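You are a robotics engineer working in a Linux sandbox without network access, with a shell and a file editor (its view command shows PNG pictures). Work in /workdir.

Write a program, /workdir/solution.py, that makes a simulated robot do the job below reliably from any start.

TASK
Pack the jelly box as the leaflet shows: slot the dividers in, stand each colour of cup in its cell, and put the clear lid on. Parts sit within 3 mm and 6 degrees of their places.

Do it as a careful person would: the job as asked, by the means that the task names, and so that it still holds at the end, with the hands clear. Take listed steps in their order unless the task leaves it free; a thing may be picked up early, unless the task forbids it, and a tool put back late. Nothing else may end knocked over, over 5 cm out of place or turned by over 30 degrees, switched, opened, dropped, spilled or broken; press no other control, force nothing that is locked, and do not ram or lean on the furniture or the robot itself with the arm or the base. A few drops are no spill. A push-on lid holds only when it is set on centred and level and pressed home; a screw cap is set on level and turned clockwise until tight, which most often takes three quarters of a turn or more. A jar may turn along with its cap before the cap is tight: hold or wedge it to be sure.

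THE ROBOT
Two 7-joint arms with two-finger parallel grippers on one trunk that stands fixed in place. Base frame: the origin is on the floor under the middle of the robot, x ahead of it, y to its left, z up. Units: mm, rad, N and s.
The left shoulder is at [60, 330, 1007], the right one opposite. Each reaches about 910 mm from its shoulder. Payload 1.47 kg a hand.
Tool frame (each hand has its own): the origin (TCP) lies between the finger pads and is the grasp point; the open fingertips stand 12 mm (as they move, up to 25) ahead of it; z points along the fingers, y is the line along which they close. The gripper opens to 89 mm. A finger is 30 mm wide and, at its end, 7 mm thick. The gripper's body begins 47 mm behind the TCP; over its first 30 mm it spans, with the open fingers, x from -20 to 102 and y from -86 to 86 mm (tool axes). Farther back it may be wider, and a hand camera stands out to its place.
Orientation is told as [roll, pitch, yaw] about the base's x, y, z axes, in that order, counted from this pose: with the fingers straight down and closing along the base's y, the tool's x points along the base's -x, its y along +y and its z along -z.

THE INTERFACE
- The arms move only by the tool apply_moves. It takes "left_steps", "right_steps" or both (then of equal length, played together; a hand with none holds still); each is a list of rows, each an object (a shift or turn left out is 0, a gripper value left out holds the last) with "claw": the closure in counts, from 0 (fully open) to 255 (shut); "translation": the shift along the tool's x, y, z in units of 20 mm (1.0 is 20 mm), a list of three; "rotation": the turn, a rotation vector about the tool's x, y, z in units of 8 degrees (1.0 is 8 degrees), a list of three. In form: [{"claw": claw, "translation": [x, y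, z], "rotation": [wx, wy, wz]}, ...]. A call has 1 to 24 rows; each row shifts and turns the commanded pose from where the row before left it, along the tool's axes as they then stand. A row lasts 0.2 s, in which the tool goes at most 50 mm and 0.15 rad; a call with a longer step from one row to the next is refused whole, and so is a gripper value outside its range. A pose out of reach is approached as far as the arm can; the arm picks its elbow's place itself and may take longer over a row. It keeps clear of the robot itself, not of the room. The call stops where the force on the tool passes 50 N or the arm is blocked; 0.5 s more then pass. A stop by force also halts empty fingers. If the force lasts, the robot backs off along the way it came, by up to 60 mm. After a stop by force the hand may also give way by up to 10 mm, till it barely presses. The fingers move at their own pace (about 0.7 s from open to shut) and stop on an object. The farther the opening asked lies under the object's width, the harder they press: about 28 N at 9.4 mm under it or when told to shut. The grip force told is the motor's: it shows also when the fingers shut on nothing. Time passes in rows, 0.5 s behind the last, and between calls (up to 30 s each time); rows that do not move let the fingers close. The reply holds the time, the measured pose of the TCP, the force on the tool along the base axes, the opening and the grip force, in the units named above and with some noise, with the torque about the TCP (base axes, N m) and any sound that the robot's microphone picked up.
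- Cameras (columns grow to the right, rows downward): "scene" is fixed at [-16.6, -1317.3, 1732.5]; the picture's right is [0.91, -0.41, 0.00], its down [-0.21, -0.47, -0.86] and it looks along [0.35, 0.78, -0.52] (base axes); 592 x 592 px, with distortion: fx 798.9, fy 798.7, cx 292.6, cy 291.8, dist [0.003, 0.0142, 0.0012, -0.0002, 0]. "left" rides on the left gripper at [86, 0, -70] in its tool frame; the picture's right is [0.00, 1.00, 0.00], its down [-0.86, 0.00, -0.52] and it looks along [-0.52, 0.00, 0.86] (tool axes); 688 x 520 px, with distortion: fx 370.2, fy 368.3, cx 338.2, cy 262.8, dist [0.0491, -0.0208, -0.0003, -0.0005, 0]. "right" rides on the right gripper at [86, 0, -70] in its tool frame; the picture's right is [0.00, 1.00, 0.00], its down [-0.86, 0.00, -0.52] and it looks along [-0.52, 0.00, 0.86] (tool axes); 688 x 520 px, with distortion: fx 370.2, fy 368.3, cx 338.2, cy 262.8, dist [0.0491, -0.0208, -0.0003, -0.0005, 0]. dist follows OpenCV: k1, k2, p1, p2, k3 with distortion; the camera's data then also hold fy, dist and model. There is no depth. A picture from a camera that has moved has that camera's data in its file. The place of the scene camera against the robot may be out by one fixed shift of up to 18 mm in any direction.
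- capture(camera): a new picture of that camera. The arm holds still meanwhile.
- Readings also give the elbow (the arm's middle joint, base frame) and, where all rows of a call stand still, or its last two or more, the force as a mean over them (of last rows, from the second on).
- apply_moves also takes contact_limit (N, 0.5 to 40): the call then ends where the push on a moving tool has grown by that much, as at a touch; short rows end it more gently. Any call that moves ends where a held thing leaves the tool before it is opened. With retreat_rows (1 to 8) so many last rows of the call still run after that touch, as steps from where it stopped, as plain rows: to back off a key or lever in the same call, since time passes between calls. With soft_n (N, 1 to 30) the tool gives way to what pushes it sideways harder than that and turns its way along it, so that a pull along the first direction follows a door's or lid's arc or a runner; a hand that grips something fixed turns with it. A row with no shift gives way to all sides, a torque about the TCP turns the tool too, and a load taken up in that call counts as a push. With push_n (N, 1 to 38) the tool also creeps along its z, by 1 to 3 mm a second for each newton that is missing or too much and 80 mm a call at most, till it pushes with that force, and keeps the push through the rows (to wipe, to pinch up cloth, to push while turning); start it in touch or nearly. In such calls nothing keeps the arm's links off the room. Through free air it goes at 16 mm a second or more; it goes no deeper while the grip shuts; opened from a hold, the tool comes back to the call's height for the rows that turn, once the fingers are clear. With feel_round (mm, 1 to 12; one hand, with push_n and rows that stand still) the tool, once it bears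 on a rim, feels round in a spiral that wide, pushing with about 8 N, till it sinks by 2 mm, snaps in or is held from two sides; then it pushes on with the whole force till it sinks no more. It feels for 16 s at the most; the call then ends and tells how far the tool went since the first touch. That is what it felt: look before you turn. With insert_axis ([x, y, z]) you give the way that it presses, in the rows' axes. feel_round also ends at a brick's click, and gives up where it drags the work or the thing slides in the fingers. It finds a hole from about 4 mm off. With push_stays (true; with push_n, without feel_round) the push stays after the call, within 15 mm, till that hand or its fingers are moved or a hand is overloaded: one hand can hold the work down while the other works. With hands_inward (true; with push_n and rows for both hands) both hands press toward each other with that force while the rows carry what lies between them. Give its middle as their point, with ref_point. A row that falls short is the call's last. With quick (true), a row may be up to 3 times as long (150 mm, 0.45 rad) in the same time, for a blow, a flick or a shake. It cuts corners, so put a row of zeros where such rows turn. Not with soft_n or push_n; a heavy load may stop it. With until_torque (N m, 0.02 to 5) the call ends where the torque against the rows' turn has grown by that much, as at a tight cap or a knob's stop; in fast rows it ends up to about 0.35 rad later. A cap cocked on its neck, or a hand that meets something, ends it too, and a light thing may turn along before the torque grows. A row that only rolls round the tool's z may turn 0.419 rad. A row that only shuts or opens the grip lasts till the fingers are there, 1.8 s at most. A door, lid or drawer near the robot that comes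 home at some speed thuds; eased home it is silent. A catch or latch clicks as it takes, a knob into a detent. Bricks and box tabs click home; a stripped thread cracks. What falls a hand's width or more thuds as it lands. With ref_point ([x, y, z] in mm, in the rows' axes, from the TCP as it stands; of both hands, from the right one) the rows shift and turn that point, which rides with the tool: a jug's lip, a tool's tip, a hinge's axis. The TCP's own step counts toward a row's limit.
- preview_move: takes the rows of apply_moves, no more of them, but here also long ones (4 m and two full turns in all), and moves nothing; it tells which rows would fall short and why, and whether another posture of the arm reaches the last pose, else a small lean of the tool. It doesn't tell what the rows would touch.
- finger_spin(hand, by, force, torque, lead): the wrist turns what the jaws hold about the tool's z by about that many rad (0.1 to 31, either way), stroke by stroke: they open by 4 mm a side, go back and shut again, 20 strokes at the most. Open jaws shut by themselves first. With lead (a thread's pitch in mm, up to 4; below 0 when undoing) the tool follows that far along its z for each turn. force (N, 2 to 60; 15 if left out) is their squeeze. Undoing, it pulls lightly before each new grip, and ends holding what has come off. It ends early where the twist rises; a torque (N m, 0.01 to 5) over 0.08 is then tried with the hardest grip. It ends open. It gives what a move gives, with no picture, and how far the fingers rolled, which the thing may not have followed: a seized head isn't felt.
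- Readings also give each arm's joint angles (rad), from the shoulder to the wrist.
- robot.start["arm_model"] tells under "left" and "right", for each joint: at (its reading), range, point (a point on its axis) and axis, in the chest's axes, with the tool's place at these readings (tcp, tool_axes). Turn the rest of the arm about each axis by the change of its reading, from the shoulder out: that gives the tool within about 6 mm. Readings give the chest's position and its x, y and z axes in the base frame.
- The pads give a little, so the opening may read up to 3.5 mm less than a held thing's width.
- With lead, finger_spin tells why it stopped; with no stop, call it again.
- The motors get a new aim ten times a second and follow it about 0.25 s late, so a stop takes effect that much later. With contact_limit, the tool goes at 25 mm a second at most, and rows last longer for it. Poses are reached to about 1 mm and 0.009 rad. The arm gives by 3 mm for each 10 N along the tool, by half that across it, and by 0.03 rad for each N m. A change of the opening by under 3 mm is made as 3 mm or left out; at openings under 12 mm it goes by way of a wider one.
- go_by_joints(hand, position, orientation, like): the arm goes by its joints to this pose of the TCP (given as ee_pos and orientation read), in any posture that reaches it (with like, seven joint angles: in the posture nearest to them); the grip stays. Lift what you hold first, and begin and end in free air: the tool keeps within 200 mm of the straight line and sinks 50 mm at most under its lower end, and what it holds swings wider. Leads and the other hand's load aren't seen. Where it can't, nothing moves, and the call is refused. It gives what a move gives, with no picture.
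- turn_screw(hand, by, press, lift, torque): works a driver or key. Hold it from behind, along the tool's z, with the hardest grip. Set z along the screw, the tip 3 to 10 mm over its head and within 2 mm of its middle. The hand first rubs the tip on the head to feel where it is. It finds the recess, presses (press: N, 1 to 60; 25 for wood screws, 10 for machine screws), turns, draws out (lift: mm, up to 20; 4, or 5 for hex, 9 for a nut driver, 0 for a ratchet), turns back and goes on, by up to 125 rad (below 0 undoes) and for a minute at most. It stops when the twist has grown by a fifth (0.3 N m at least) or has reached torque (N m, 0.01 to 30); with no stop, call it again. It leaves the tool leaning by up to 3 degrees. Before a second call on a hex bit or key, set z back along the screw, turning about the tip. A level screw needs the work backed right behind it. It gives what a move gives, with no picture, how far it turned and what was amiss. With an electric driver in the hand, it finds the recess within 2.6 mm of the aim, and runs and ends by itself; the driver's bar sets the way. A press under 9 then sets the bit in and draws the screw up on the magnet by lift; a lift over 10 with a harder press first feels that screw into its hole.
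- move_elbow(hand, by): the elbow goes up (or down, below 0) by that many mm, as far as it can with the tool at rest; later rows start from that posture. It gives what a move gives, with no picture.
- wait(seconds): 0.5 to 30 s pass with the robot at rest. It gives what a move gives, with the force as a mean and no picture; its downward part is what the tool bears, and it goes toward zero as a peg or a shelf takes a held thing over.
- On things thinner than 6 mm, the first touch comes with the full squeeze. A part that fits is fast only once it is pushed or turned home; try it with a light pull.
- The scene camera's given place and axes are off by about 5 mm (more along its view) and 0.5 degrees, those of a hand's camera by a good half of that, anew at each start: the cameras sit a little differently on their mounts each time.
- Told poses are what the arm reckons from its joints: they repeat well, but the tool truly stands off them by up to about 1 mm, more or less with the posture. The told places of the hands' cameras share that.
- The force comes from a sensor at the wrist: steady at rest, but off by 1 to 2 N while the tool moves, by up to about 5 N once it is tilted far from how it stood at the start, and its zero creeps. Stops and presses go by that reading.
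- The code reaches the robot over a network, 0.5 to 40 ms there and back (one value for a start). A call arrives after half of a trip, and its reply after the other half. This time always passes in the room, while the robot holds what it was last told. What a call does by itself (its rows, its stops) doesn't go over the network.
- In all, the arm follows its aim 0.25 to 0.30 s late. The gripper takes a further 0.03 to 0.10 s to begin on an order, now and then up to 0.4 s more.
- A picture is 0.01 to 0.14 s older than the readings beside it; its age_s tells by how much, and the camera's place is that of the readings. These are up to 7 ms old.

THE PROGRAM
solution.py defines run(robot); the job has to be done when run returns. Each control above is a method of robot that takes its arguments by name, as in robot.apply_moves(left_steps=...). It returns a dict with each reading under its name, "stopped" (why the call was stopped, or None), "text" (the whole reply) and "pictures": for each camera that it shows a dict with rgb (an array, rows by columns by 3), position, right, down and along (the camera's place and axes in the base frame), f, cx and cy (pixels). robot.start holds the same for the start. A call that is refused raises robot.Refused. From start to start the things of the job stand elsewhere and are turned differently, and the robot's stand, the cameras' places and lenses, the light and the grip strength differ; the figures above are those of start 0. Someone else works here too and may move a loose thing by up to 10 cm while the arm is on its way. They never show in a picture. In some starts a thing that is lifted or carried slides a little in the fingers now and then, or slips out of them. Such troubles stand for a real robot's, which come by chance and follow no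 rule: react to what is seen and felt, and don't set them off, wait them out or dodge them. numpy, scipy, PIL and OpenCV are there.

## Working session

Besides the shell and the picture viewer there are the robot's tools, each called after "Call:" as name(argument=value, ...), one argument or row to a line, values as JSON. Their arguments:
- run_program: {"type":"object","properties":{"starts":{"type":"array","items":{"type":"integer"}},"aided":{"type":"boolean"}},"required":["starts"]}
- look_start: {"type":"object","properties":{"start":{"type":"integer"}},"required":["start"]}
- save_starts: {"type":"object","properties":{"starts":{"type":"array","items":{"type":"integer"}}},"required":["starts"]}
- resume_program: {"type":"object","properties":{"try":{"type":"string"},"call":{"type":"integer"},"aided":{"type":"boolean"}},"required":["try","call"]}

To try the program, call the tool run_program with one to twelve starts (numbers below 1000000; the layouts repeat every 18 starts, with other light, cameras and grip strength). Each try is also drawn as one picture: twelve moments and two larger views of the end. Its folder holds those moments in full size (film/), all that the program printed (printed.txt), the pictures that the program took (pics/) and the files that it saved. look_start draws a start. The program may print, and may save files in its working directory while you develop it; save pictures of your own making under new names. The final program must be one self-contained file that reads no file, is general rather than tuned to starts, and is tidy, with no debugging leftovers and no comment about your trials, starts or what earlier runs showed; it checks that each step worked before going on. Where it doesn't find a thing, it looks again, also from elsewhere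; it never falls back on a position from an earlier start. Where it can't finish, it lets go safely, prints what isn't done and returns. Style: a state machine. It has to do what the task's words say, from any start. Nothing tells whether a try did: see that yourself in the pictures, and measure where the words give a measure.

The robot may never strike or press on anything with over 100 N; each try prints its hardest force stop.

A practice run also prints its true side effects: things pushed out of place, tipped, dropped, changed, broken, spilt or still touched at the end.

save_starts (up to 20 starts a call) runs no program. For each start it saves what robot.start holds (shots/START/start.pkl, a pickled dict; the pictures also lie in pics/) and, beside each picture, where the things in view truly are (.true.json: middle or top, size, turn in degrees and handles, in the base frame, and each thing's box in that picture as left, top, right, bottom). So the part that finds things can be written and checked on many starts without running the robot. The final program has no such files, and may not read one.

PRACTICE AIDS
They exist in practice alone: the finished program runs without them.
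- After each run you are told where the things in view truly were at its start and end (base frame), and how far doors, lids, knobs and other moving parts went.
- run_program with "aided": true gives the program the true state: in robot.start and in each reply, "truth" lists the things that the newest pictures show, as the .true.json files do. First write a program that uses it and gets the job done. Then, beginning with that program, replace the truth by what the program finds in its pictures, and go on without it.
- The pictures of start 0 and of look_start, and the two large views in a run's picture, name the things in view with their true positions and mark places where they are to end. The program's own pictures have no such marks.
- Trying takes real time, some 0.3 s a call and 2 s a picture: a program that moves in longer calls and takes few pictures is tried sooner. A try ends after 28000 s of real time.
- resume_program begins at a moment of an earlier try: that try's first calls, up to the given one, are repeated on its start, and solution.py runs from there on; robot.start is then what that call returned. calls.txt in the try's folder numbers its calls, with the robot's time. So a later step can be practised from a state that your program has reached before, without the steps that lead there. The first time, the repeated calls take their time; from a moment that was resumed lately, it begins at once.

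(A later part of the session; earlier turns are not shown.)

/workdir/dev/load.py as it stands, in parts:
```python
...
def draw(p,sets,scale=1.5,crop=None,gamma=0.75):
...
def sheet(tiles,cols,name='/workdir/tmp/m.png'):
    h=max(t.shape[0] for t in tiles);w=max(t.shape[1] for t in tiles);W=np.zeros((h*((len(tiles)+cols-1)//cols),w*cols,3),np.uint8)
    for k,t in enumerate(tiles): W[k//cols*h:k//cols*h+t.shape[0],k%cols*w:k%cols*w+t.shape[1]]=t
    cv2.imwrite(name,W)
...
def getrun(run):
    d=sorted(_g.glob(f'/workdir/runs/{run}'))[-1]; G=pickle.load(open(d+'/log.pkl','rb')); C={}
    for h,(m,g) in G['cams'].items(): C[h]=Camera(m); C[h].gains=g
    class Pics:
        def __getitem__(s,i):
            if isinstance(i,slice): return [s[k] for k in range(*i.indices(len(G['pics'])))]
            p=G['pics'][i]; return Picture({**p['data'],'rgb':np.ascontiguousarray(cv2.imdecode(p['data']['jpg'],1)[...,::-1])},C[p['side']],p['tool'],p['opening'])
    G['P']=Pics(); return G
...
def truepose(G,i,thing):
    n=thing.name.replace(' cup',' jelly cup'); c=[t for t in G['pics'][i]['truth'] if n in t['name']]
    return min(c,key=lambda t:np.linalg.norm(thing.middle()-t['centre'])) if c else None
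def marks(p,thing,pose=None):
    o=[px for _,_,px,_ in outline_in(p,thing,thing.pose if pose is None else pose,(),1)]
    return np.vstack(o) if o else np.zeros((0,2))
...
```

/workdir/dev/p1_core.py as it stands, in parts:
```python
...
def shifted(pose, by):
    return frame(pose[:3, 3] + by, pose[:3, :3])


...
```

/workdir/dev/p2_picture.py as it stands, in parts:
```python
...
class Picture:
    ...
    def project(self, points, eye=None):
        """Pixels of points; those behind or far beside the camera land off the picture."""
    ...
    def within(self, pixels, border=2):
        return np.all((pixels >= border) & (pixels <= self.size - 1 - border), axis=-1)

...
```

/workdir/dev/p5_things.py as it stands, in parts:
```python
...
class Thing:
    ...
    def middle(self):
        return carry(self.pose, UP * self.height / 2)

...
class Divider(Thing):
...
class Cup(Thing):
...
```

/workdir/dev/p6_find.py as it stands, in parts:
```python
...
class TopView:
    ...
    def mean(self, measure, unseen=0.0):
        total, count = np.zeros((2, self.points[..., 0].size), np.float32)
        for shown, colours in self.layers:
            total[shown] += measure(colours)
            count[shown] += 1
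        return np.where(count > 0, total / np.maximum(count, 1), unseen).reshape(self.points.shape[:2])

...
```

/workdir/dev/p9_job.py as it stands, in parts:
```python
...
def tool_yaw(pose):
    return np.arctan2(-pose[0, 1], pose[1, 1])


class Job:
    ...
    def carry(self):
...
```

```bash
cd /workdir && python3 dev/brief.py 013 | cut -c1-230
```

```text
# 013_start1 1225 == finish p181 cpu98
150 world 13 [('red', [1.0, 1.0, -9.4])]
187 lond r c0/8 o2 held? HERR[2.8, -0.3, 3.7] held? held? d1 ERR(ver lon  p45 [2.1, -0.9, -2.6]) seat[1.7, 0.1, -2.1]
241 shod r c0/9 o2 held? held? HERR[0.8, -2.5, -0.4] d1 seat[0.4, -0.0, 0.8]
296 shod r c0/9 o2 slid[-4.6, -0.0, 0.0]0.0 HERR[-0.3, 4.4, 0.6] HERR[-0.0, 3.7, 0.5] d27 HERR[-0.2, 4.7, 0.7] d28 HERR[-0.8, 4.0, 0.9] HERR[-0.5, 4.2, 0.1] d26 HERR[-0.4, 4.1, 0.7] d1 ERR(ver sho  p63 [-0.2, 4.5, 0.2]) seat[4.9, 
401 shod r c0/9 o2 HERR[-0.2, 2.9, 0.3] HERR[-1.0, 2.5, 1.0] d28 HERR[-0.3, 2.8, 1.3] HERR[-0.7, 2.5, 1.4] d26 HERR[-0.3, 2.7, -0.4] HERR[-0.1, 3.3, 0.0] d2 seat[-0.2, -0.7, 1.2]
492 shod r c0/9 o2 slid[-5.1, 0.0, -0.6]1.5 HERR[-1.0, 4.2, -0.5] HERR[-0.7, 4.2, -1.1] d24 HERR[-0.9, 4.3, -1.6] d23 HERR[-0.7, 4.5, -1.0] d23 HERR[-1.4, 4.6, -1.9] d21 HERR[-0.5, 4.2, -1.2] d20 HERR[-0.5, 4.7, -2.2] d1 ERR(ver s
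654 purc l c0/10 o36 d-0 seat[-0.1, -1.0, -1.2]
705 grec l c0/10 o36 d-1 seat[-1.3, -0.1, -1.0]
755 orac l c0/11 o36 d-1 seat[2.1, -0.4, -1.7]
810 redc l c0/11 miss[-0.4, 0.9, 13.7] o47
  !! grasp 812 SETBACK the fingers missed the red cup
889 world 13 [('red', [1.0, 1.0, -9.4])]
930 redc r c0/10 o36 d-1 seat[1.5, -0.4, -0.4]
986 redc l c0/13 o36 d-0 seat[0.5, -0.9, -1.2]
1033 orac l c0/16 o36 d-1 seat[0.3, -0.2, -1.1]
1080 grec l c0/14 o36 d-1 seat[0.9, -1.1, -1.6]
1126 purc l c0/15 o36 d-1 ERR(ver box  p171 [-0.5, 2.8, -0.4]) seat[0.3, 0.5, -1.7] CHECK_CONTENTS
1190 lidl r c0/8 o40 d-1 ERR(ver lid  p180 [0.0, -0.6, -3.1]) seat[0.4, -0.6, -2.7]
# 013_start14 1050 == finish p147 cpu134
158 world 13 []
198 lond r c10/25 o2 d-1 seat[-0.2, 0.3, -0.8]
264 shod l c0/18 o2 held? d0 ERR(ver sho  p51 [-0.9, 0.3, -2.7]) seat[0.4, 0.0, -2.9] ERR(ins sho  p53 [-0.1, -1.3, -2.9]) ERR(gra sho  p54 [-0.1, -1.5, -3.0])
330 shod l c30/54 o2 HERR[1.1, -2.3, -2.9] HERR[0.7, -2.8, -3.5] d-4 seat[0.1, -0.4, -0.6]
395 shod r c0/27 o2 d-0 seat[-0.3, -1.2, -0.1]
457 purc l c0/11 o36 d-1 seat[1.3, -1.8, -2.0]
515 grec l c0/11 o36 d-0 seat[-0.3, -0.6, -2.2]
567 orac l c0/11 o36 d-1 seat[1.1, 1.0, -2.0]
618 redc l c12/22 o36 d-1 seat[-1.4, 0.3, -0.8]
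665 redc l c0/12 o36 d-1 seat[-1.0, 0.2, -1.9]
710 orac l c0/20 o36 d-0 seat[-0.3, -0.4, -1.8]
769 purc l c24/35 o36 d1 seat[0.8, 2.2, -1.3]
820 purc l c12/26 o36 d-0 seat[0.7, -0.7, -1.5]
884 grec l c40/55 o36 slid[-9.8, -0.1, -1.7]25.3 HERR[-0.8, -11.2, -2.4] slid[7.6, 0.5, -0.3]-21.6 HERR[-1.0, -1.4, -6.6] HERR[-0.5, -3.0, -5.2] d-5
932 grec l c0/22 o36 d-1 seat[0.1, 0.3, -1.1] CHECK_CONTENTS
1014 lidl r c38/48 o38 d0 seat[-0.5, 0.2, -1.6]
# 013_start4 853 == give_up p116 cpu105
154 world 13 [('ora', [6.0, 3.0, 1.1])]
200 lond r c10/19 o2 HERR[0.7, 0.3, 4.9] HERR[-0.0, 0.5, 4.7] d3 seat[-1.8, 0.2, -1.5]
268 shod l c10/23 o2 d-1 seat[0.3, -0.9, -2.0]
325 shod l c10/41 o2 d-1 seat[0.2, -0.2, -0.4]
389 shod r c0/12 o2 d0 seat[0.8, -0.2, -1.0]
454 purc l c0/10 o36 d-1 seat[-0.4, -0.0, -1.8]
506 grec l c0/11 o36 d-1 seat[-0.8, -0.3, -1.4]
555 orac l c0/11 o36 d-1 seat[0.7, -1.0, -1.2]
608 redc l c12/22 o36 d-1 seat[-0.0, -0.4, -1.6]
664 redc l c45/75 o36 slid[2.6, -0.2, 4.1]-6.4 HERR[-2.0, -0.7, 5.0]
  !! carry 674 SETBACK the red cup can't be set down as it is held
 HERR[-0.1, 3.3, 3.5] HERR[-1.0, 2.6, 3.3] d1
722 redc l c45/75 o36 slid[2.2, -0.2, 3.2]-5.6 HERR[-0.8, -0.1, 3.6]
  !! carry 732 SETBACK the red cup can't be set down as it is held
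 HERR[0.2, 2.2, 3.4] HERR[-0.1, 2.4, 4.1] d6
780 redc l c45/75 o36 slid[1.7, -0.2, 3.2]-5.7 HERR[-1.1, 0.2, 4.2]
  !! carry 792 SETBACK the red cup can't be set down as it is held
 HERR[-1.0, 3.2, 2.4] HERR[-0.8, 2.9, 3.2] d1
844 redc l c45/75 o36 slid[2.2, -0.2, 3.8]-5.4 HERR[-0.8, -0.1, 3.8]
  !! carry 853 SETBACK the red cup can't be set down as it is held
 GIVE_UP
# 013_start6 1296 == finish p198 cpu193
162 world 13 [('ora', [-11.0, -7.0, 4.3])]
216 lond l c0/8 o2 d0 seat[0.4, -0.4, 0.1]
269 shod l c0/10 o2 d1 seat[-1.0, -0.2, 1.6]
324 shod l c0/9 o2 d1 seat[-0.0, 0.1, 1.2]
377 shod l c0/12 o2 d2 seat[-0.5, 0.6, 0.9]
434 purc l c0/11 o36 d0 seat[-0.4, -0.1, 0.3]
486 grec l c0/12 o36 d0 seat[0.3, -0.3, 0.7]
538 orac l c0/12 o36 d0 seat[-0.4, -0.1, -0.1]
587 redc l c0/12 o36 d0 seat[0.0, -0.9, -0.0]
634 redc l c0/14 o36 d-0 seat[-0.8, 0.0, -0.4] ERR(ins ora  p102 [-4.8, 2.7, 0.4])
  !! inspect 678 SETBACK the orange cup is not where it was
760 world 13 [('ora', [-8.0, -4.0, 4.3])]
  !! inspect 800 SETBACK the orange cup is not where it was
895 world 13 []
950 purc l c0/13 o36 d0 seat[-0.8, 0.1, -0.6]
1005 grec l c40/50 o36 d-0
1052 grec l c0/16 o36 d0 seat[0.4, 0.5, 0.0]
1102 orac l c40/50 o36 HERR[-1.1, -1.4, -2.4] d-0
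1146 orac l c0/15 o36 d0 seat[-2.2, 1.0, -0.3]
1198 orac l c0/24 o36 d1 seat[-0.8, 1.3, -0.3] CHECK_CONTENTS ERR(che pur  p190 [-0.9, -1.8, -3.4]) ERR(che gre  p190 [-1.6, -2.0, -3.2]) ERR(che ora  p190 [-1.2, -1.2, -2.9]) ERR(che red  p190 [-1.4, -1.3, -2.7]) ERR(che red  p19
1262 lidl r c10/19 o40 HERR[0.3, 0.3, -2.5] d-1 seat[-0.2, -0.1, -0.6]
# 013_start7 1158 == finish p148 cpu158
164 world 13 []
218 lond r c0/9 o2 d-1 seat[0.5, 0.1, -0.4]
277 shod r c0/10 o2 d0 seat[-0.2, -0.0, 0.4]
338 shod r c0/10 o2 d-0 seat[0.3, 0.6, 0.4]
394 shod r c0/9 o2 d2 seat[-0.2, -0.5, -0.2]
457 purc l c12/23 o36 d0 seat[-0.0, 0.1, -0.1]
508 grec l c0/12 o36 d-0 seat[-0.6, -0.6, 0.2]
568 orac l c0/14 o36 d0 seat[0.8, 0.3, 0.2]
615 redc l c0/12 o36 d-0 seat[0.4, 0.0, -0.5]
672 redc r c0/11 o36 d-0 seat[-0.7, -0.1, -0.3]
735 grec l c0/17 o36 d0 seat[0.2, -0.6, -0.2]
799 orac l c40/50 o36 d-1
851 orac r c0/16 o36 d-0 seat[1.0, 0.3, -0.7]
955 purc l c120/152 o32 held? held? d0
1012 purc l c50/64 o36 HERR[-0.5, -0.3, -2.4] d-2
1055 purc l c0/14 o36 d0 seat[-0.1, 0.4, -0.9] CHECK_CONTENTS
1121 lidl r c0/7 o40 d-1 seat[-0.5, 0.0, -0.5]
# 013_start8 987 == finish p156 cpu101
158 world 13 []
198 lond r c0/10 o2 slid[1.8, 0.0, -2.2]-5.0 HERR[-1.0, 0.4, 4.4] HERR[-0.7, 0.3, 3.8] d3 seat[0.5, 0.2, -0.7]
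254 shod r c0/10 o2 d0 seat[0.2, 0.1, -1.2]
322 shod r c0/11 o2 slid[0.6, -0.0, -1.5]3.5 d1 seat[-0.1, 0.1, -0.3]
377 shod r c0/11 o2 d-1 seat[0.3, 0.4, 0.4] ERR(gra pur  p68 [15.6, 50.0, -0.8])
  !! grasp 425 SETBACK the purple cup is not where it was
497 world 13 []
541 purc l c0/11 o36 d0 seat[-0.1, -0.9, -0.3]
592 grec l c0/11 o36 d-0 seat[-0.5, -0.0, -0.5]
640 orac l c0/11 o36 d-0 seat[0.6, -0.8, -0.7]
690 redc l c0/11 o36 d-0 seat[0.1, 0.0, -0.7]
736 redc l c0/13 o36 d0 seat[-0.8, 0.3, -0.9]
788 orac l c0/16 o36 d0 seat[-1.3, -0.2, -0.4]
838 grec l c0/15 o36 d-0 seat[0.2, -0.3, -0.7]
889 purc l c0/14 o36 d0 seat[0.1, -0.7, -0.6] CHECK_CONTENTS
953 lidl r c0/7 o40 d-1 seat[-0.3, 0.5, -1.2]
```

```bash
cd /workdir && sed -n 1,22p runs/013_start1/log.txt | cut -c1-220; grep -n "^\(29\|3[0-9]\)[0-9] " runs/013_start1/log.txt | grep -v leg | cut -c1-200 | head -50
```

```text
0 == survey p0 cpu1
70 == find_table p24 cpu2
70 table 769.50 [511.9   1.5 769.5] 0.85
70 == calibrate_cameras p24 cpu11
103 cal [508.9   1.4 771.4] [0.9 1.  0.9 1.  0.8 0.9 0.9] [-1.2 -2.3 -1. ]
114 touch True 772.56 [0.  0.1 0.6]
116 cal [508.9   1.4 768.6] [0.9 1.  0.9 1.  0.7 0.8 0.8] [-0.1 -1.7  2.3]
150 cal [509.5  -0.1 768.6] [1.  0.9 1.  0.9 0.9 1.  1. ] [-2.6 -2.4 -3.1]
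150 == recognise p38 cpu17
150 box [np.float64(0.94), np.float64(0.94)]
150 sho [0.91, 0.72, 1.0, 0.97]
150 sho [0.91, 0.25, 0.97, 1.0]
150 sho [0.91, 0.25, 0.97, 0.8]
150 lon [0.91, 0.43]
150 [('red', 0, 1.0), ('pur', 0, 1.0), ('gre', 0, 1.0), ('pur', 0, 1.0), ('gre', 0, 0.99), ('ora', 0, 0.97), ('ora', 0, 0.9), ('red', 0, 0.78)]
150 world lid[-0.1 -0.4 -2. ] sho[-0.4  0.  -1.2] sho[-0.4 -0.4 -2.5] sho[-0.4 -0.3 -2. ] lon[-0.3 -0.1 -2.4] red[-1.   0.  -0.4] pur[ 0.   0.  -0.4] gre[-1.  -1.  -0.4] pur[-2.   1.  -0.4] gre[ 1.   1.  -0.4] ora[ 0.  -
150 == choose p38 cpu37
150 == inspect p38 cpu37
178 fit long divider p39 [107  94] [112  94] moved [-1.3  0.   2.6] [ 0.  -0.2  0.1] err[-0.3 -1.4  0.3] tilt 0/0 yaw-0.1
178 seat long divider [-117.6 -214.2    1.7] [76.8  0.2]
178 == grasp p40 cpu38
180 fit long divider p40 [107  94 100] [112  94 106] moved [-0.1  0.1  0.2] [-0. -0.  0.] err[-0.4 -1.5  0.5] tilt 0/0 yaw-0.1
80:290 fit short divider p55 [60 54 54] [60 54 54] moved [-0.3 -0.2  0.5] [-0.   0.3  0.1] err[ 0.4 -0.8  0.9] tilt 1/0 yaw-0.0
81:296 grip short divider right cost 0 9 [ 0.1  0.3 -0.2] 2.40 22.30 
82:300 == carry p56 cpu41
83:303 held short divider p56 [30] [30] moved [-4.6 -0.   0. ] [0. 0. 0.] err[-0.3  4.4  0.6] tilt 0/1 yaw-0.1
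84:303 fit box p56 [289] [306] moved [ 0.9  0.4 -0. ] [ 0.   0.  -0.1] err[ 0.8 -0.4 -0.4] tilt 0/0 yaw-0.2
85:303 == align p57 cpu41
86:305 held short divider p57 [30] [30] moved [ 0.1 -0.   0. ] [0. 0. 0.] err[-0.   3.7  0.5] tilt 0/1 yaw-0.1
87:305 fit box p57 [243] [261] moved [ 0.3  0.3 -0. ] [ 0.   0.  -0.1] err[ 1.  -0.  -0.4] tilt 0/0 yaw-0.3
88:305 == set_down p58 cpu41
93:314 down 27.40 [0.1 0.6] [  -0.1    0.4    1.9 -120.   -40.     0. ]
94:314 caught at [ 18.6 -51.8   0. ] nudge [-0.3  0.9  0. ]
95:315 == align p58 cpu41
96:317 held short divider p58 [30] [30] moved [-0.3  0.   0.2] [-0.  -0.5 -0. ] err[-0.2  4.7  0.7] tilt 1/1 yaw-0.2
97:317 fit box p58 [226] [258] moved [ 0.  0. -0.] [ 0.   0.  -0.1] err[ 1.   0.  -0.4] tilt 0/0 yaw-0.3
98:317 == set_down p59 cpu41
103:328 down 27.90 [0.4 0.4] [  -0.4    0.5    2.5 -190.   -90.     0. ]
104:328 caught at [ 38.2 -64.7   0. ] nudge [-0.8  1.8  0. ]
105:329 == align p59 cpu41
106:331 held short divider p59 [30] [30] moved [-0.  0.  0.] [0. 0. 0.] err[-0.8  4.   0.9] tilt 0/1 yaw-0.2
107:331 fit box p59 [239] [266] moved [-0.2  0.2 -0. ] [0.  0.  0.1] err[ 0.8  0.2 -0.4] tilt 0/0 yaw-0.3
108:333 held short divider p60 [30] [30] moved [ 0.1  0.  -0.2] [0.  0.5 0. ] err[-0.5  4.2  0.1] tilt 0/1 yaw-0.3
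109:333 fit box p60 [233] [264] moved [-0.1 -0.4 -0. ] [ 0.  0. -0.] err[ 0.7 -0.3 -0.4] tilt 0/0 yaw-0.3
110:333 == set_down p61 cpu41
115:344 down 26.20 [-0.3  0.5] [ -0.2   0.9   1.8 -90.  -40.    0. ]
116:344 caught at [ 22.3 -50.7   0. ] nudge [-1.2  2.7  0. ]
117:345 == align p61 cpu41
118:347 held short divider p61 [30] [30] moved [-0.1  0.   0. ] [0. 0. 0.] err[-0.4  4.1  0.7] tilt 0/0 yaw-0.3
119:347 fit box p61 [243] [268] moved [-0.2 -0.1 -0. ] [ 0.   0.  -0.1] err[ 0.6 -0.4 -0.4] tilt 0/0 yaw-0.4
120:347 == set_down p62 cpu41
128:374 down 0.80 [0.1 0.2] [ -1.   -0.9   4.2 -20.  -20.  -20. ]
129:374 == let_go p62 cpu41
130:378 == verify p62 cpu41
131:385 fit box p63 [131] [185] moved [ 0.2 -2.1 -0. ] [0.  0.  0.1] err[ 1.2 -0.4 -0.4] tilt 0/0 yaw-0.3
132:385 fit box p63 [292] [310] moved [-0.7  0.2 -0. ] [0. 0. 0.] err[ 0.5 -0.4 -0.4] tilt 0/0 yaw-0.2
133:385 fit short divider p63 [46 46] [60 54] moved [-0.   0.5  0.7] [-0.  -0.1  0.4] err[-0.2  4.5  0.2] tilt 0/0 yaw-0.0
134:385 seat short divider [ 4.9 -0.3  0.7] [0.2 0.1]
135:385 == choose p64 cpu42
136:385 == inspect p64 cpu42
137:393 fit short divider p65 [46 46] [60 54] moved [-0.  -0.1  0.2] [-0.  -0.  -0.1] err[-0.3  4.5  0.4] tilt 0/0 yaw-0.1
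138:393 seat short divider [ 4.9 -0.2  0.9] [0.1 0.2]
139:393 fit box p65 [128] [169] moved [ 0.7 -0.1 -0. ] [ 0.   0.  -0.1] err[ 1.2 -0.3 -0.4] tilt 0/0 yaw-0.3
140:393 fit box p65 [291] [310] moved [-0.8  0.  -0. ] [0.  0.  0.1] err[ 0.5 -0.5 -0.4] tilt 0/0 yaw-0.2
141:393 fit short divider p65 [46 46] [60 54] moved [-0.  0.  0.] [-0. -0.  0.] err[-0.3  4.5  0.4] tilt 0/0 yaw-0.1
142:393 seat short divider [ 5.  -0.3  0.9] [0.1 0.2]
143:393 == grasp p66 cpu42
144:394 fit short divider p66 [46 46 46] [60 54 54] moved [-0.   0.1  0.4] [-0. -0.  0.] err[-0.2  4.5  0.8] tilt 0/0 yaw-0.1
```

```bash
cd /workdir && cat > tmp/a1.py <<'EOF'
exec(open('/workdir/dev/load.py').read())
G=getrun('013_start1'); T=[]
for e in G['events']:
    if e['kind'] in('held','fit') and e['name']=='short divider' and e['n']-1 in (49,50,56,57,63,65):
        i=e['n']-1; p=G['P'][i]; d=Divider(e['after'],e['name']); t=truepose(G,i,d)
        tp=shifted(d.pose,np.array(t['centre'])-d.middle())
        ends=lambda pose:carry(pose,[[s*d.end,y,z] for s in(-1,1) for y in(-4,4) for z in(0,30)])
        u=p.project(carry(d.pose,[[s*d.end,0,30] for s in(-1,1)])); c=(u[np.argmin(u[:,1])] if e['kind']=='held' else u.mean(0)).astype(int)
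        x0,y0=np.clip(c[0]-110,0,468),np.clip(c[1]-100,0,320)
        T.append(draw(p,[(ends(d.pose),(0,0,255)),(ends(tp),(0,160,0))],2.2,(x0,y0,x0+220,y0+200),1.0))
sheet(T[:6],3)
EOF
python3 tmp/a1.py
```

```text
(no output)
```

View /workdir/tmp/m.png

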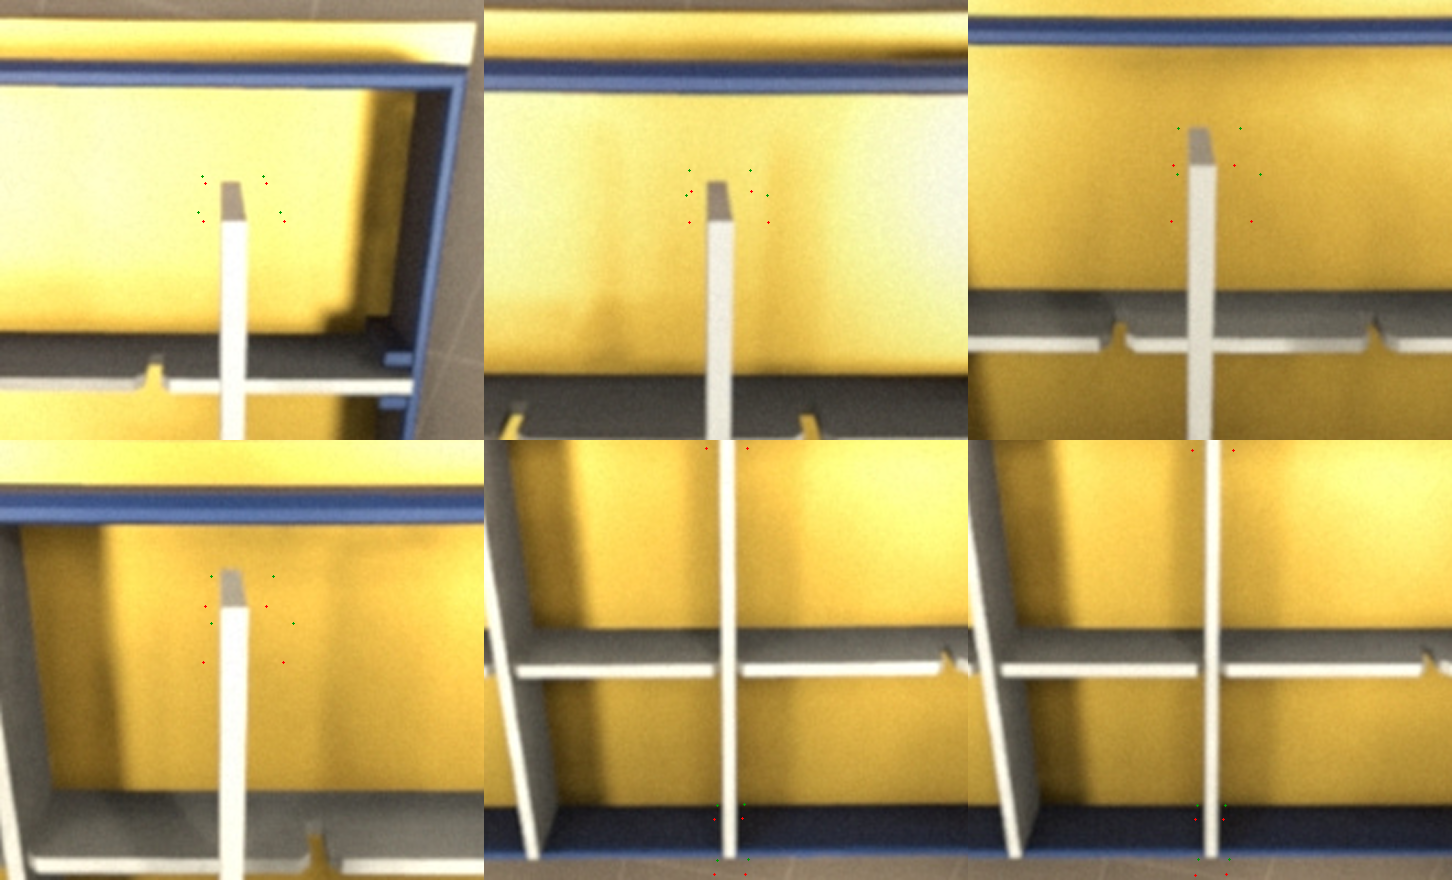

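```bash
cd /workdir && grep "^\(79\|80\|81\)[0-9] " runs/013_start1/log.txt | grep -v leg | cut -c1-200; grep "^9[0-3][0-9] " runs/013_start1/log.txt | grep -v leg | cut -c1-200|head -12; echo; grep "^\(6[5-7]\)[0-9] " runs/013_start4/log.txt | grep -v leg | cut -c1-200; echo; grep -A3 "^162 .*ora" runs/013_start6/log.txt | cut -c1-330; grep "^\(678\|760\|800\|895\) " runs/013_start6/log.txt | cut -c1-260
```

```text
793 fit orange cup p111 [139 143] [144 144] moved [-0.   0.2 -0.4] [0. 0. 0.] err[-0.5  0.5 -2.5] tilt 0/0
793 seat orange cup [ 2.1 -0.6 -2.1] [0. 0.]
793 fit box p111 [136] [191] moved [-0.1 -0.3 -0. ] [ 0.  0. -0.] err[-1.4  0.8 -0.4] tilt 0/0 yaw-0.3
793 fit box p111 [255] [287] moved [ 1.2  0.3 -0. ] [0. 0. 0.] err[-0.3  1.4 -0.4] tilt 0/0 yaw-0.3
793 fit orange cup p111 [139 143] [144 144] moved [ 0.  0. -0.] [0. 0. 0.] err[-0.5  0.5 -2.5] tilt 0/0
793 seat orange cup [ 1.1 -0.7 -2.1] [0. 0.]
793 == choose p112 cpu56
793 == inspect p112 cpu57
802 fit red cup p113 [137 139] [144 144] moved [ 1.1  0.4 -1.5] [0. 0. 0.] err[ 0.1  0.4 -2. ] tilt 0/0
802 seat red cup [116.4 136.9  -5.5] [0. 0.]
802 == grasp p114 cpu58
805 fit red cup p114 [136 139 144] [144 144 144] moved [0.  0.1 0.3] [0. 0. 0.] err[ 0.1  0.5 -1.7] tilt 0/0
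810 grip red cup left cost 0 11 [-0.4  0.9 13.7] 47.20 0.00 stopped in row 5 (left hand): the force on the tool changed by as much as was asked; the commanded pose now lies on the row's line, as far a
812 SETBACK the fingers missed the red cup
812 == recover p115 cpu58
812 == survey p115 cpu58
921 fit red cup p138 [120 144] [144 144] moved [-0.2 -2.   8.1] [0. 0. 0.] err[ 0.8 -1.  -1.3] tilt 0/0
921 seat red cup [-136.1  172.    -4.9] [0. 0.]
921 == grasp p139 cpu82
923 fit red cup p139 [103 144 139] [144 144 144] moved [-0.2 -0.   0.1] [0. 0. 0.] err[ 0.7 -1.  -1.2] tilt 0/0
930 grip red cup right cost 0 10 [-0.   0.2  0.1] 36.40 11.80 
933 == carry p140 cpu82
936 held red cup p140 [83] [83] moved [-0.  -0.6 -0. ] [0. 0. 0.] err[-0.7 -0.1 -1.4] tilt 0/0
936 fit box p140 [124] [148] moved [ 0.  -0.9 -0. ] [ 0.   0.  -0.1] err[ 0.2 -0.3 -0.4] tilt 0/0 yaw-0.4
936 == align p141 cpu83
939 held red cup p141 [83] [83] moved [-0. -0.  0.] [0. 0. 0.] err[-0.7 -0.4 -0.9] tilt 0/0
939 fit box p141 [109] [132] moved [-0.1  0.5 -0. ] [ 0.  0. -0.] err[ 0.   0.1 -0.4] tilt 0/0 yaw-0.4
939 == set_down p142 cpu83

658 fit red cup p96 [ 45  53 100] [ 80  78 144] moved [ 1.3  0.7 -0.7] [-0.1 -2.4  0. ] err[-0.3  0.3  0. ] tilt 79/84
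664 grip red cup left cost 45 75 [0.3 0.3 0.1] 35.90 9.00 
668 == carry p97 cpu83
674 held red cup p97 [83] [83] moved [ 2.6 -0.2  4.1] [ 0.  -6.4  0. ] err[-2.  -0.7  5. ] tilt 6/5
674 fit box p97 [107] [122] moved [-0.8 -0.5  0. ] [0. 0. 0.] err[0.1 0.4 1.1] tilt 0/0 yaw-0.3
674 SETBACK the red cup can't be set down as it is held
674 == recover p98 cpu84
674 == carry p98 cpu84

162 [('gre', 0, 1.0), ('red', 0, 0.99), ('red', 0, 0.96), ('pur', 0, 0.92), ('ora', 0, 0.9), ('pur', 0, 0.86)]
162 [('gre', 84, 0.97), ('gre', 0, 0.39)]
162 [('ora', 0, 0.8), ('ora', 0, 0.33)]
162 world lid[-1.   0.4 -0.6] lon[ 0.4  0.2 -1.9] sho[ 0.2 -0.1 -1.6] sho[ 0.1  0.3 -1.1] sho[ 0.5  0.  -1.4] gre[-2.   0.  -1.7] red[-2.   0.  -1.7] red[ 0.  -1.  -1.7] pur[-2.   0.  -1.7] ora[-1.  -2.  -1.7] pur[-2.   0.  -1.7] gre[ 1.  -3.  -2.6] ora[-11.   -7.    4.3]
162 == choose p38 cpu48
162 == inspect p38 cpu48
207 fit long divider p39 [103  92] [112  92] moved [-0.5  1.7  0.5] [ 0.  -0.  -0.3] err[-1.3 -0.2 -1.4] tilt 0/0 yaw-0.1
678 fit orange cup p102 [27 32] [144 144] moved [ 6.2  9.7 -3.9] [0. 0. 0.] err[-4.8  2.7  0.4] tilt 0/84
678 SETBACK the orange cup is not where it was
678 == recover p103 cpu73
678 == survey p103 cpu73
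760 == recognise p125 cpu75
760 box [np.float64(0.64), np.float64(0.64)]
760 [('pur', 0, 0.92)]
760 [('gre', 84, 0.87), ('gre', 0, 0.48)]
760 [('ora', 0, 0.7)]
760 world lon[-0.1  0.9 -1.6] sho[ 0.4  0.3 -0.1] sho[-0.5  0.4 -0.5] sho[ 0.1  0.5 -0.9] pur[ 0.3 -0.6 -1.5] gre[-0.5 -0.4 -1. ] ora[-0.6  0.5 -1.8] red[-0.7  0.3 -1.7] red[-0.4 -1.  -2.2] lid[ 0.1  0.4 -1.5] pur[-2.   0.  -1.7] gre[ 1.  -3.  -2.6] ora[-8.  -
760 == choose p125 cpu110
760 == inspect p125 cpu111
800 fit orange cup p126 [43 36] [144 144] moved [10.3  6.4 -4.4] [0. 0. 0.] err[ 2.3  2.4 -0.1] tilt 0/84
800 SETBACK the orange cup is not where it was
800 == recover p127 cpu111
800 == survey p127 cpu111
895 == recognise p151 cpu113
895 box [np.float64(0.62), np.float64(0.62)]
895 [('pur', 0, 0.9)]
895 [('gre', 84, 0.97), ('gre', 0, 0.39)]
895 [('ora', 84, 0.75), ('ora', 0, 0.42), ('ora', 0, 0.3)]
895 world lon[ 0.1  1.  -1.6] sho[ 0.7  0.3 -0.1] sho[-0.2  0.5 -0.5] sho[ 0.3  0.5 -0.9] pur[ 0.5 -0.5 -1.5] gre[-0.3 -0.4 -1. ] ora[-0.4  0.5 -1.8] red[-0.5  0.4 -1.7] red[-0.2 -0.9 -2.2] lid[-1.9 -0.1 -0.6] pur[-2.  -3.  -1.7] gre[ 1.  -3.  -2.6] ora[ 1.  -
895 == choose p151 cpu149
895 == inspect p151 cpu155
```

```bash
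cd /workdir && cat > tmp/a2.py <<'EOF'
exec(open('/workdir/dev/load.py').read())
G=getrun('013_start1')
for i in (112,113,114,115,116,117,118,119,120,137):
    print(i,[(t['centre'],t['tilt']) for t in G['pics'][i]['truth'] if 'red' in t['name']], G['pics'][i]['tool'][:3,3])
for r in G['reads']:
    if 803<r[0]<813: print(round(r[0],1),r[1],r[4],r[7][:3,3],np.degrees(tool_yaw(r[7])).round(),r[8],(r[9] or '')[:30])
e=[e for e in G['events'] if e['n']==115][0]; print(e['after'][:3,3])
T=[draw(G['P'][114],[(marks(G['P'][114],Cup(e['after'],'red')),(0,255,0))],1)]
G=getrun('013_start6')
for i in (101,102): T.append(draw(G['P'][i],[],1))
w=[e for e in G['events'] if e['kind']=='world'][0]; c=Cup(w['things'][-1][1],'orange'); S=[]
for p in G['P'][12:24:2]:
    u=p.project(c.middle()[None])[0].astype(int)
    if p.within(u,30): S.append(draw(p,[(marks(p,c),(255,0,0))],2.8,(max(u[0]-40,0),max(u[1]-40,0),u[0]+40,u[1]+40)))
sheet(S,3,'tmp/n.png'); T.append(cv2.imread('tmp/n.png')); sheet(T,2)
EOF
python3 tmp/a2.py
```

```text
112 [([406.0, 172.0, 792.0], 0), ([660.0, 197.0, 792.0], 0), ([810.0, 307.0, 859.0], 0)] [664.1 173.7 911.5]
113 [([406.0, 172.0, 792.0], 0), ([660.0, 197.0, 792.0], 0), ([810.0, 307.0, 859.0], 0)] [635.5 191.3 911.2]
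114 [([406.0, 172.0, 792.0], 0), ([660.0, 197.0, 792.0], 0), ([810.0, 307.0, 859.0], 0)] [660.7 197.3 890.5]
115 [([406.0, 172.0, 792.0], 0), ([660.0, 197.0, 792.0], 0)] [ 420.1  225.  1120.5]
116 [([406.0, 172.0, 792.0], 0), ([660.0, 197.0, 792.0], 0)] [ 419.7  274.8 1120.2]
117 [([406.0, 172.0, 792.0], 0), ([660.0, 197.0, 792.0], 0), ([811.0, 307.0, 859.0], 0)] [ 610.2  225.3 1120.3]
118 [([406.0, 172.0, 792.0], 0), ([660.0, 197.0, 792.0], 0), ([811.0, 307.0, 859.0], 0)] [ 610.1  274.8 1119.8]
119 [([406.0, 172.0, 792.0], 0), ([660.0, 197.0, 792.0], 0), ([811.0, 307.0, 859.0], 0)] [ 560.   225.4 1119.8]
120 [([406.0, 172.0, 792.0], 0), ([660.0, 197.0, 792.0], 0), ([811.0, 307.0, 859.0], 0)] [ 560.1  275.3 1119.7]
137 [([406.0, 172.0, 792.0], 0), ([660.0, 197.0, 792.0], 0), ([811.0, 307.0, 859.0], 0)] [430.4 173.  902.4]
804.1 left 47.2 [660.  197.1 890.3] 120.0 [  0.    0.    0.1   0.  -10.    0. ] 
804.9 left 47.2 [660.7 197.3 890.5] 120.0 [  0.   -0.2   0.2  30.  -30.    0. ] 
807.2 left 47.2 [659.1 197.5 861.5] 120.0 [  0.2   0.2   0.3 -20.   20.   20. ] 
808.8 left 47.2 [660.2 197.5 845.1] 120.0 [ -0.2   0.1   0.1 -10.  -60.   10. ] 
810.2 left 47.2 [661.  197.6 839.2] 120.0 [  0.   -0.1   0.1   0.  -20.    0. ] stopped in row 5 (left hand): 
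811.0 left 47.2 [661.  197.7 839.1] 120.0 [ -0.3  -0.2   0.   30.  -40.   10. ] 
812.5 left 47.2 [660.  198.  904.2] 120.0 [  0.1   0.2   0.1 -30.  -10.   10. ] 
[660.1 197.5 767.3]
```

View /workdir/tmp/m.png

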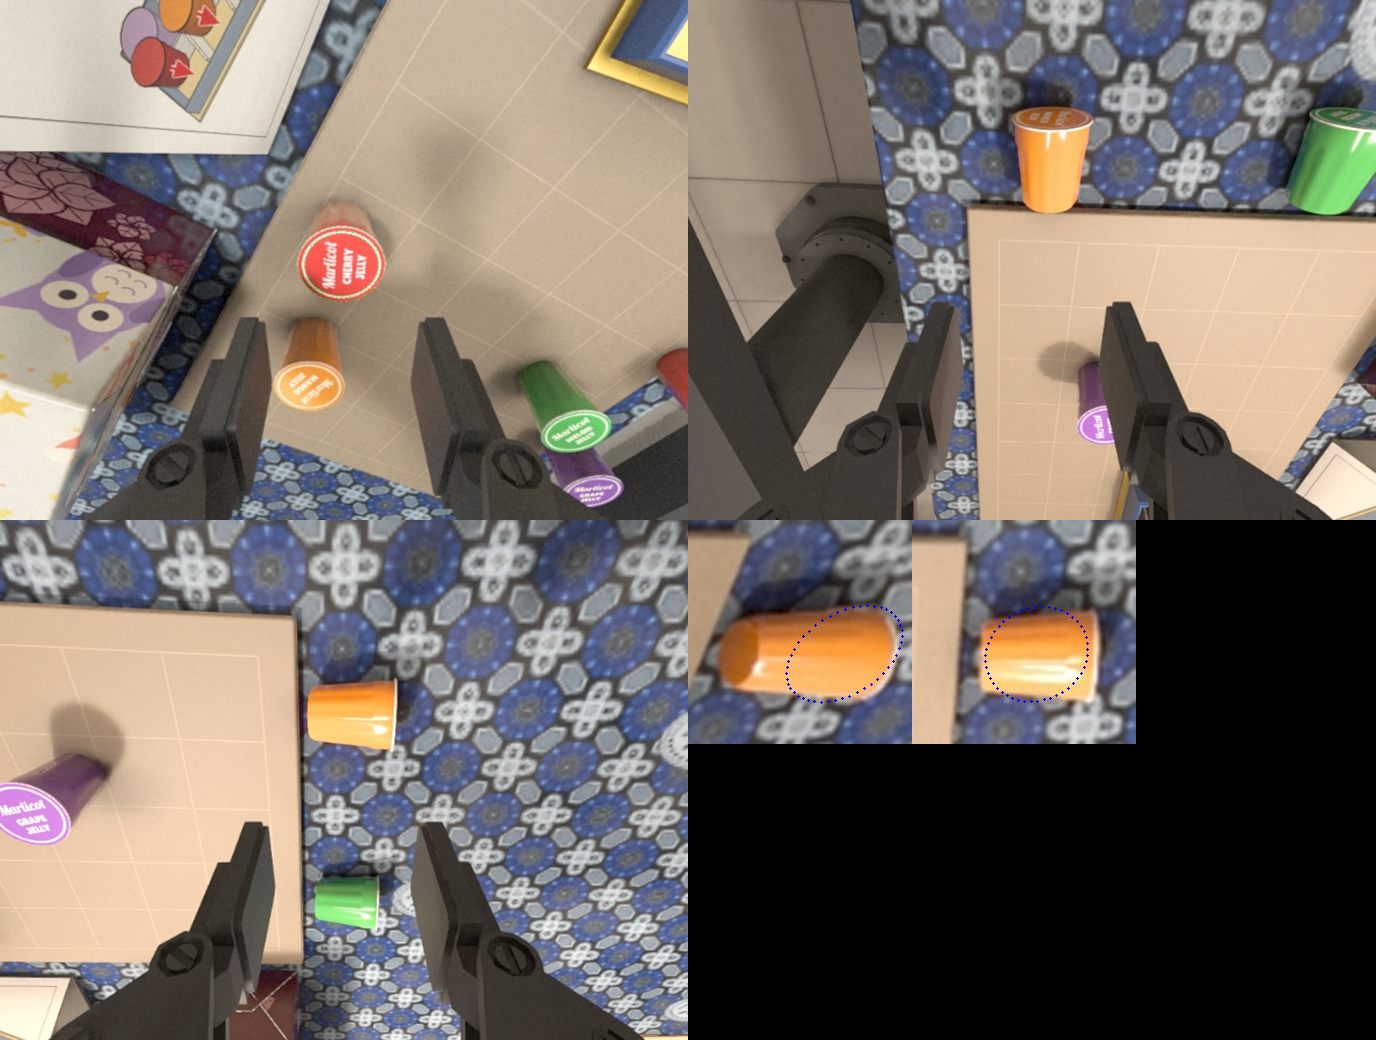

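```bash
cd /workdir && grep -h "held.*cup" runs/01[13]*/log.txt | awk '{print}' | python3 -c "
import sys,re
import numpy as np
R=[]
for l in sys.stdin:
    m=re.search(r'\[(\d+)\] \[(\d+)\] moved \[(.*?)\] \[(.*?)\] ?(err\[(.*?)\] tilt (\d+)/(\d+))?',l)
    if m and m[6]:
        e=np.array(m[6].split(),float); s=int(m[1])/max(int(m[2]),20)
        if s<0.85 or np.abs(e).max()>3.2: print(l.strip()[:150])
        R.append(s)
print(len(R))
"; grep "^\(88\|89\|90\)[0-9] " runs/013_start14/log.txt | cut -c1-170; grep "^\(28\|29\|30\|31\|32\|33\|34\|35\)[0-9] " runs/013_start14/log.txt | grep -v leg| cut -c1-170
```

```text
575 held orange cup p90 [74] [83] moved [ 3.5  0.2 -1.9] [-0.  -1.8 -0. ] err[ 3.8 -1.4 -1.8] tilt 2/0
628 held red cup p97 [63] [86] moved [ 3.5  0.1 -2.4] [ 0.  -2.1 -0. ] err[ 4.7 -1.4 -2.2] tilt 2/0
532 held green cup p83 [81] [81] moved [ 2.7  0.2 -2.5] [ 0.  -0.2  0. ] err[-0.5 -4.  -0.8] tilt 0/0
535 held green cup p84 [81] [81] moved [-0.1 -0.   0.1] [ 0.  0. -0.] err[-0.4 -4.5 -0.9] tilt 0/0
636 held orange cup p97 [86] [86] moved [ 1.7  0.2 -1.5] [-0.   0.2 -0. ] err[-1.3 -3.8 -0.9] tilt 0/1
639 held orange cup p98 [86] [86] moved [ 1.1  0.  -0.6] [ 0.  -0.9  0. ] err[-0.8 -4.8 -0.7] tilt 1/0
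684 held orange cup p104 [81] [81] moved [ 2.5  0.2 -2. ] [-0.   0.1 -0. ] err[-0.4 -4.7 -1.4] tilt 0/0
686 held orange cup p105 [81] [81] moved [-0.1  0.   0.1] [-0.  0.  0.] err[-0.5 -4.3 -0.7] tilt 1/0
731 held orange cup p111 [86] [86] moved [ 1.6  0.2 -1.4] [-0.   0.2  0. ] err[ 0.  -3.8 -0.4] tilt 0/1
734 held orange cup p112 [86] [86] moved [ 0.  0. -0.] [-0.  0.  0.] err[-0.6 -4.2 -0.4] tilt 1/0
831 held red cup p125 [81] [81] moved [ 2.2  0.3 -3. ] [-0. -2.  0.] err[-3.9 -0.7 -2.5] tilt 2/0
834 held red cup p126 [81] [81] moved [-0.5  0.   0.5] [0.  0.9 0. ] err[-3.5 -1.4 -2.5] tilt 1/2
884 held green cup p133 [80] [81] moved [ 0.8 -0.  -0.8] [ 0.  -0.9 -0. ] err[-3.5 -3.1 -1.7] tilt 1/0
774 held orange cup p111 [59] [83] moved [ 1.8  0.  -0.6] [ 0. -0. -0.] err[-0.2 -0.2 -1.8] tilt 0/1
777 held orange cup p112 [60] [84] moved [0. 0. 0.] [-0.  -0.1 -0. ] err[ 0.  -0.4 -1.5] tilt 0/1
625 held red cup p92 [68] [81] moved [0.1 0.2 0.6] [0. 0. 0.] err[ 0.9  0.3 -0.3] tilt 1/1
893 held green cup p128 [48] [83] moved [-9.8 -0.1 -1.7] [-0.  25.3 -0. ] err[ -0.8 -11.2  -2.4] tilt 26/2
897 held green cup p129 [69] [81] moved [ 7.6  0.5 -0.3] [  0.  -21.6   0. ] err[-1.  -1.4 -6.6] tilt 21/24
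899 held green cup p130 [60] [81] moved [ 0.  -0.1  0.3] [0. 0. 0.] err[-0.5 -3.  -5.2] tilt 0/4
674 held red cup p97 [83] [83] moved [ 2.6 -0.2  4.1] [ 0.  -6.4  0. ] err[-2.  -0.7  5. ] tilt 6/5
681 held red cup p98 [83] [83] moved [-0.3  0.  -0.8] [0. 0. 0.] err[-0.1  3.3  3.5] tilt 79/77
684 held red cup p99 [83] [83] moved [-0.  -0.   0.1] [0. 0. 0.] err[-1.   2.6  3.3] tilt 79/78
732 held red cup p103 [83] [83] moved [ 2.2 -0.2  3.2] [ 0.  -5.6  0. ] err[-0.8 -0.1  3.6] tilt 6/5
740 held red cup p104 [83] [83] moved [-0.  -0.  -0.5] [0. 0. 0.] err[0.2 2.2 3.4] tilt 79/75
743 held red cup p105 [84] [84] moved [-0.   0.   0.1] [0. 0. 0.] err[-0.1  2.4  4.1] tilt 79/75
792 held red cup p109 [83] [83] moved [ 1.7 -0.2  3.2] [-0.  -5.7  0. ] err[-1.1  0.2  4.2] tilt 6/6
853 held red cup p115 [83] [83] moved [ 2.2 -0.2  3.8] [ 0.  -5.4 -0. ] err[-0.8 -0.1  3.8] tilt 5/4
808 held orange cup p111 [57] [84] moved [-0.   0.  -1.2] [0. 0. 0.] err[-0.5 -0.6 -2.2] tilt 0/2
811 held orange cup p112 [59] [83] moved [-0.  -0.1  0.3] [0. 0. 0.] err[-0.5  0.2 -1.4] tilt 0/2
964 held purple cup p125 [0] [0] moved [ 0.  0. -0.] [0. 0. 0.] err[-0.2  0.4 -0.9] tilt 84/84
966 held purple cup p126 [0] [0] moved [ 0.  0. -0.] [0. 0. 0.] err[ 0.4  0.3 -1.7] tilt 84/84
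1022 held purple cup p130 [52] [82] moved [ 0.   0.  -1.5] [0. 0. 0.] err[-0.4 -0.9 -1.9] tilt 0/1
1025 held purple cup p131 [55] [84] moved [-0.  0. -0.] [0. 0. 0.] err[-0.5 -0.3 -2.4] tilt 0/1
214
884 grip green cup left cost 40 55 [-0.4 -0.7 -0.3] 35.70 7.80 
887 == carry p128 cpu111
893 held green cup p128 [48] [83] moved [-9.8 -0.1 -1.7] [-0.  25.3 -0. ] err[ -0.8 -11.2  -2.4] tilt 26/2
893 == align p129 cpu112
897 held green cup p129 [69] [81] moved [ 7.6  0.5 -0.3] [  0.  -21.6   0. ] err[-1.  -1.4 -6.6] tilt 21/24
899 held green cup p130 [60] [81] moved [ 0.  -0.1  0.3] [0. 0. 0.] err[-0.5 -3.  -5.2] tilt 0/4
899 == set_down p131 cpu113
903 leg 20 [ 0.3 -0.4]
905 leg 5 [-0.   0.2]
299 down 0.30 [-0.1 -0. ] [-0.2  0.1  4.  80.  70.  20. ]
299 == let_go p50 cpu50
302 == verify p50 cpu50
310 fit box p51 [187] [226] moved [ 0.8  0.1 -0. ] [ 0.   0.  -0.1] err[ 0.4 -0.5  0.2] tilt 0/0 yaw-0.6
310 fit box p51 [289] [301] moved [-0.9  0.3 -0. ] [ 0.   0.  -0.1] err[-0.5 -0.4  0.2] tilt 0/0 yaw-0.7
310 fit short divider p51 [50 46] [60 52] moved [-0.6 -0.1 -2.9] [-0.   0.5 -0.1] err[-0.9  0.3 -2.7] tilt 1/0 yaw-0.7
310 seat short divider [ 0.4  0.  -2.9] [0.  0.5]
310 == choose p52 cpu50
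310 == inspect p52 cpu53
321 fit short divider p53 [48 54] [60 60] moved [-0.1 -0.8 -3.9] [-0.  -0.1 -0.5] err[-0.1 -1.3 -2.9] tilt 0/0 yaw-0.4
321 seat short divider [-292.4  128.3   -2.1] [15.7  0.1]
321 == grasp p54 cpu54
323 fit short divider p54 [48 54 54] [60 60 60] moved [-0.2  0.  -0.1] [-0.   0.1 -0. ] err[-0.1 -1.5 -3. ] tilt 0/0 yaw-0.4
330 grip short divider left cost 30 54 [-0.3 -0.2  0.4] 2.40 24.40 
333 == carry p55 cpu54
339 held short divider p55 [30] [30] moved [ 1.1  0.  -0. ] [0. 0. 0.] err[ 1.1 -2.3 -2.9] tilt 0/0 yaw0.1
339 fit box p55 [190] [257] moved [ 0.4 -0.2 -0. ] [0.  0.  0.1] err[-0.  -0.5  0.2] tilt 0/0 yaw-0.6
339 == align p56 cpu54
342 held short divider p56 [30] [30] moved [-0. -0. -0.] [0. 0. 0.] err[ 0.7 -2.8 -3.5] tilt 0/1 yaw-0.3
342 fit box p56 [156] [256] moved [ 0.6  0.  -0. ] [0. 0. 0.] err[ 0.6 -0.3  0.2] tilt 0/0 yaw-0.6
342 == set_down p57 cpu54
```

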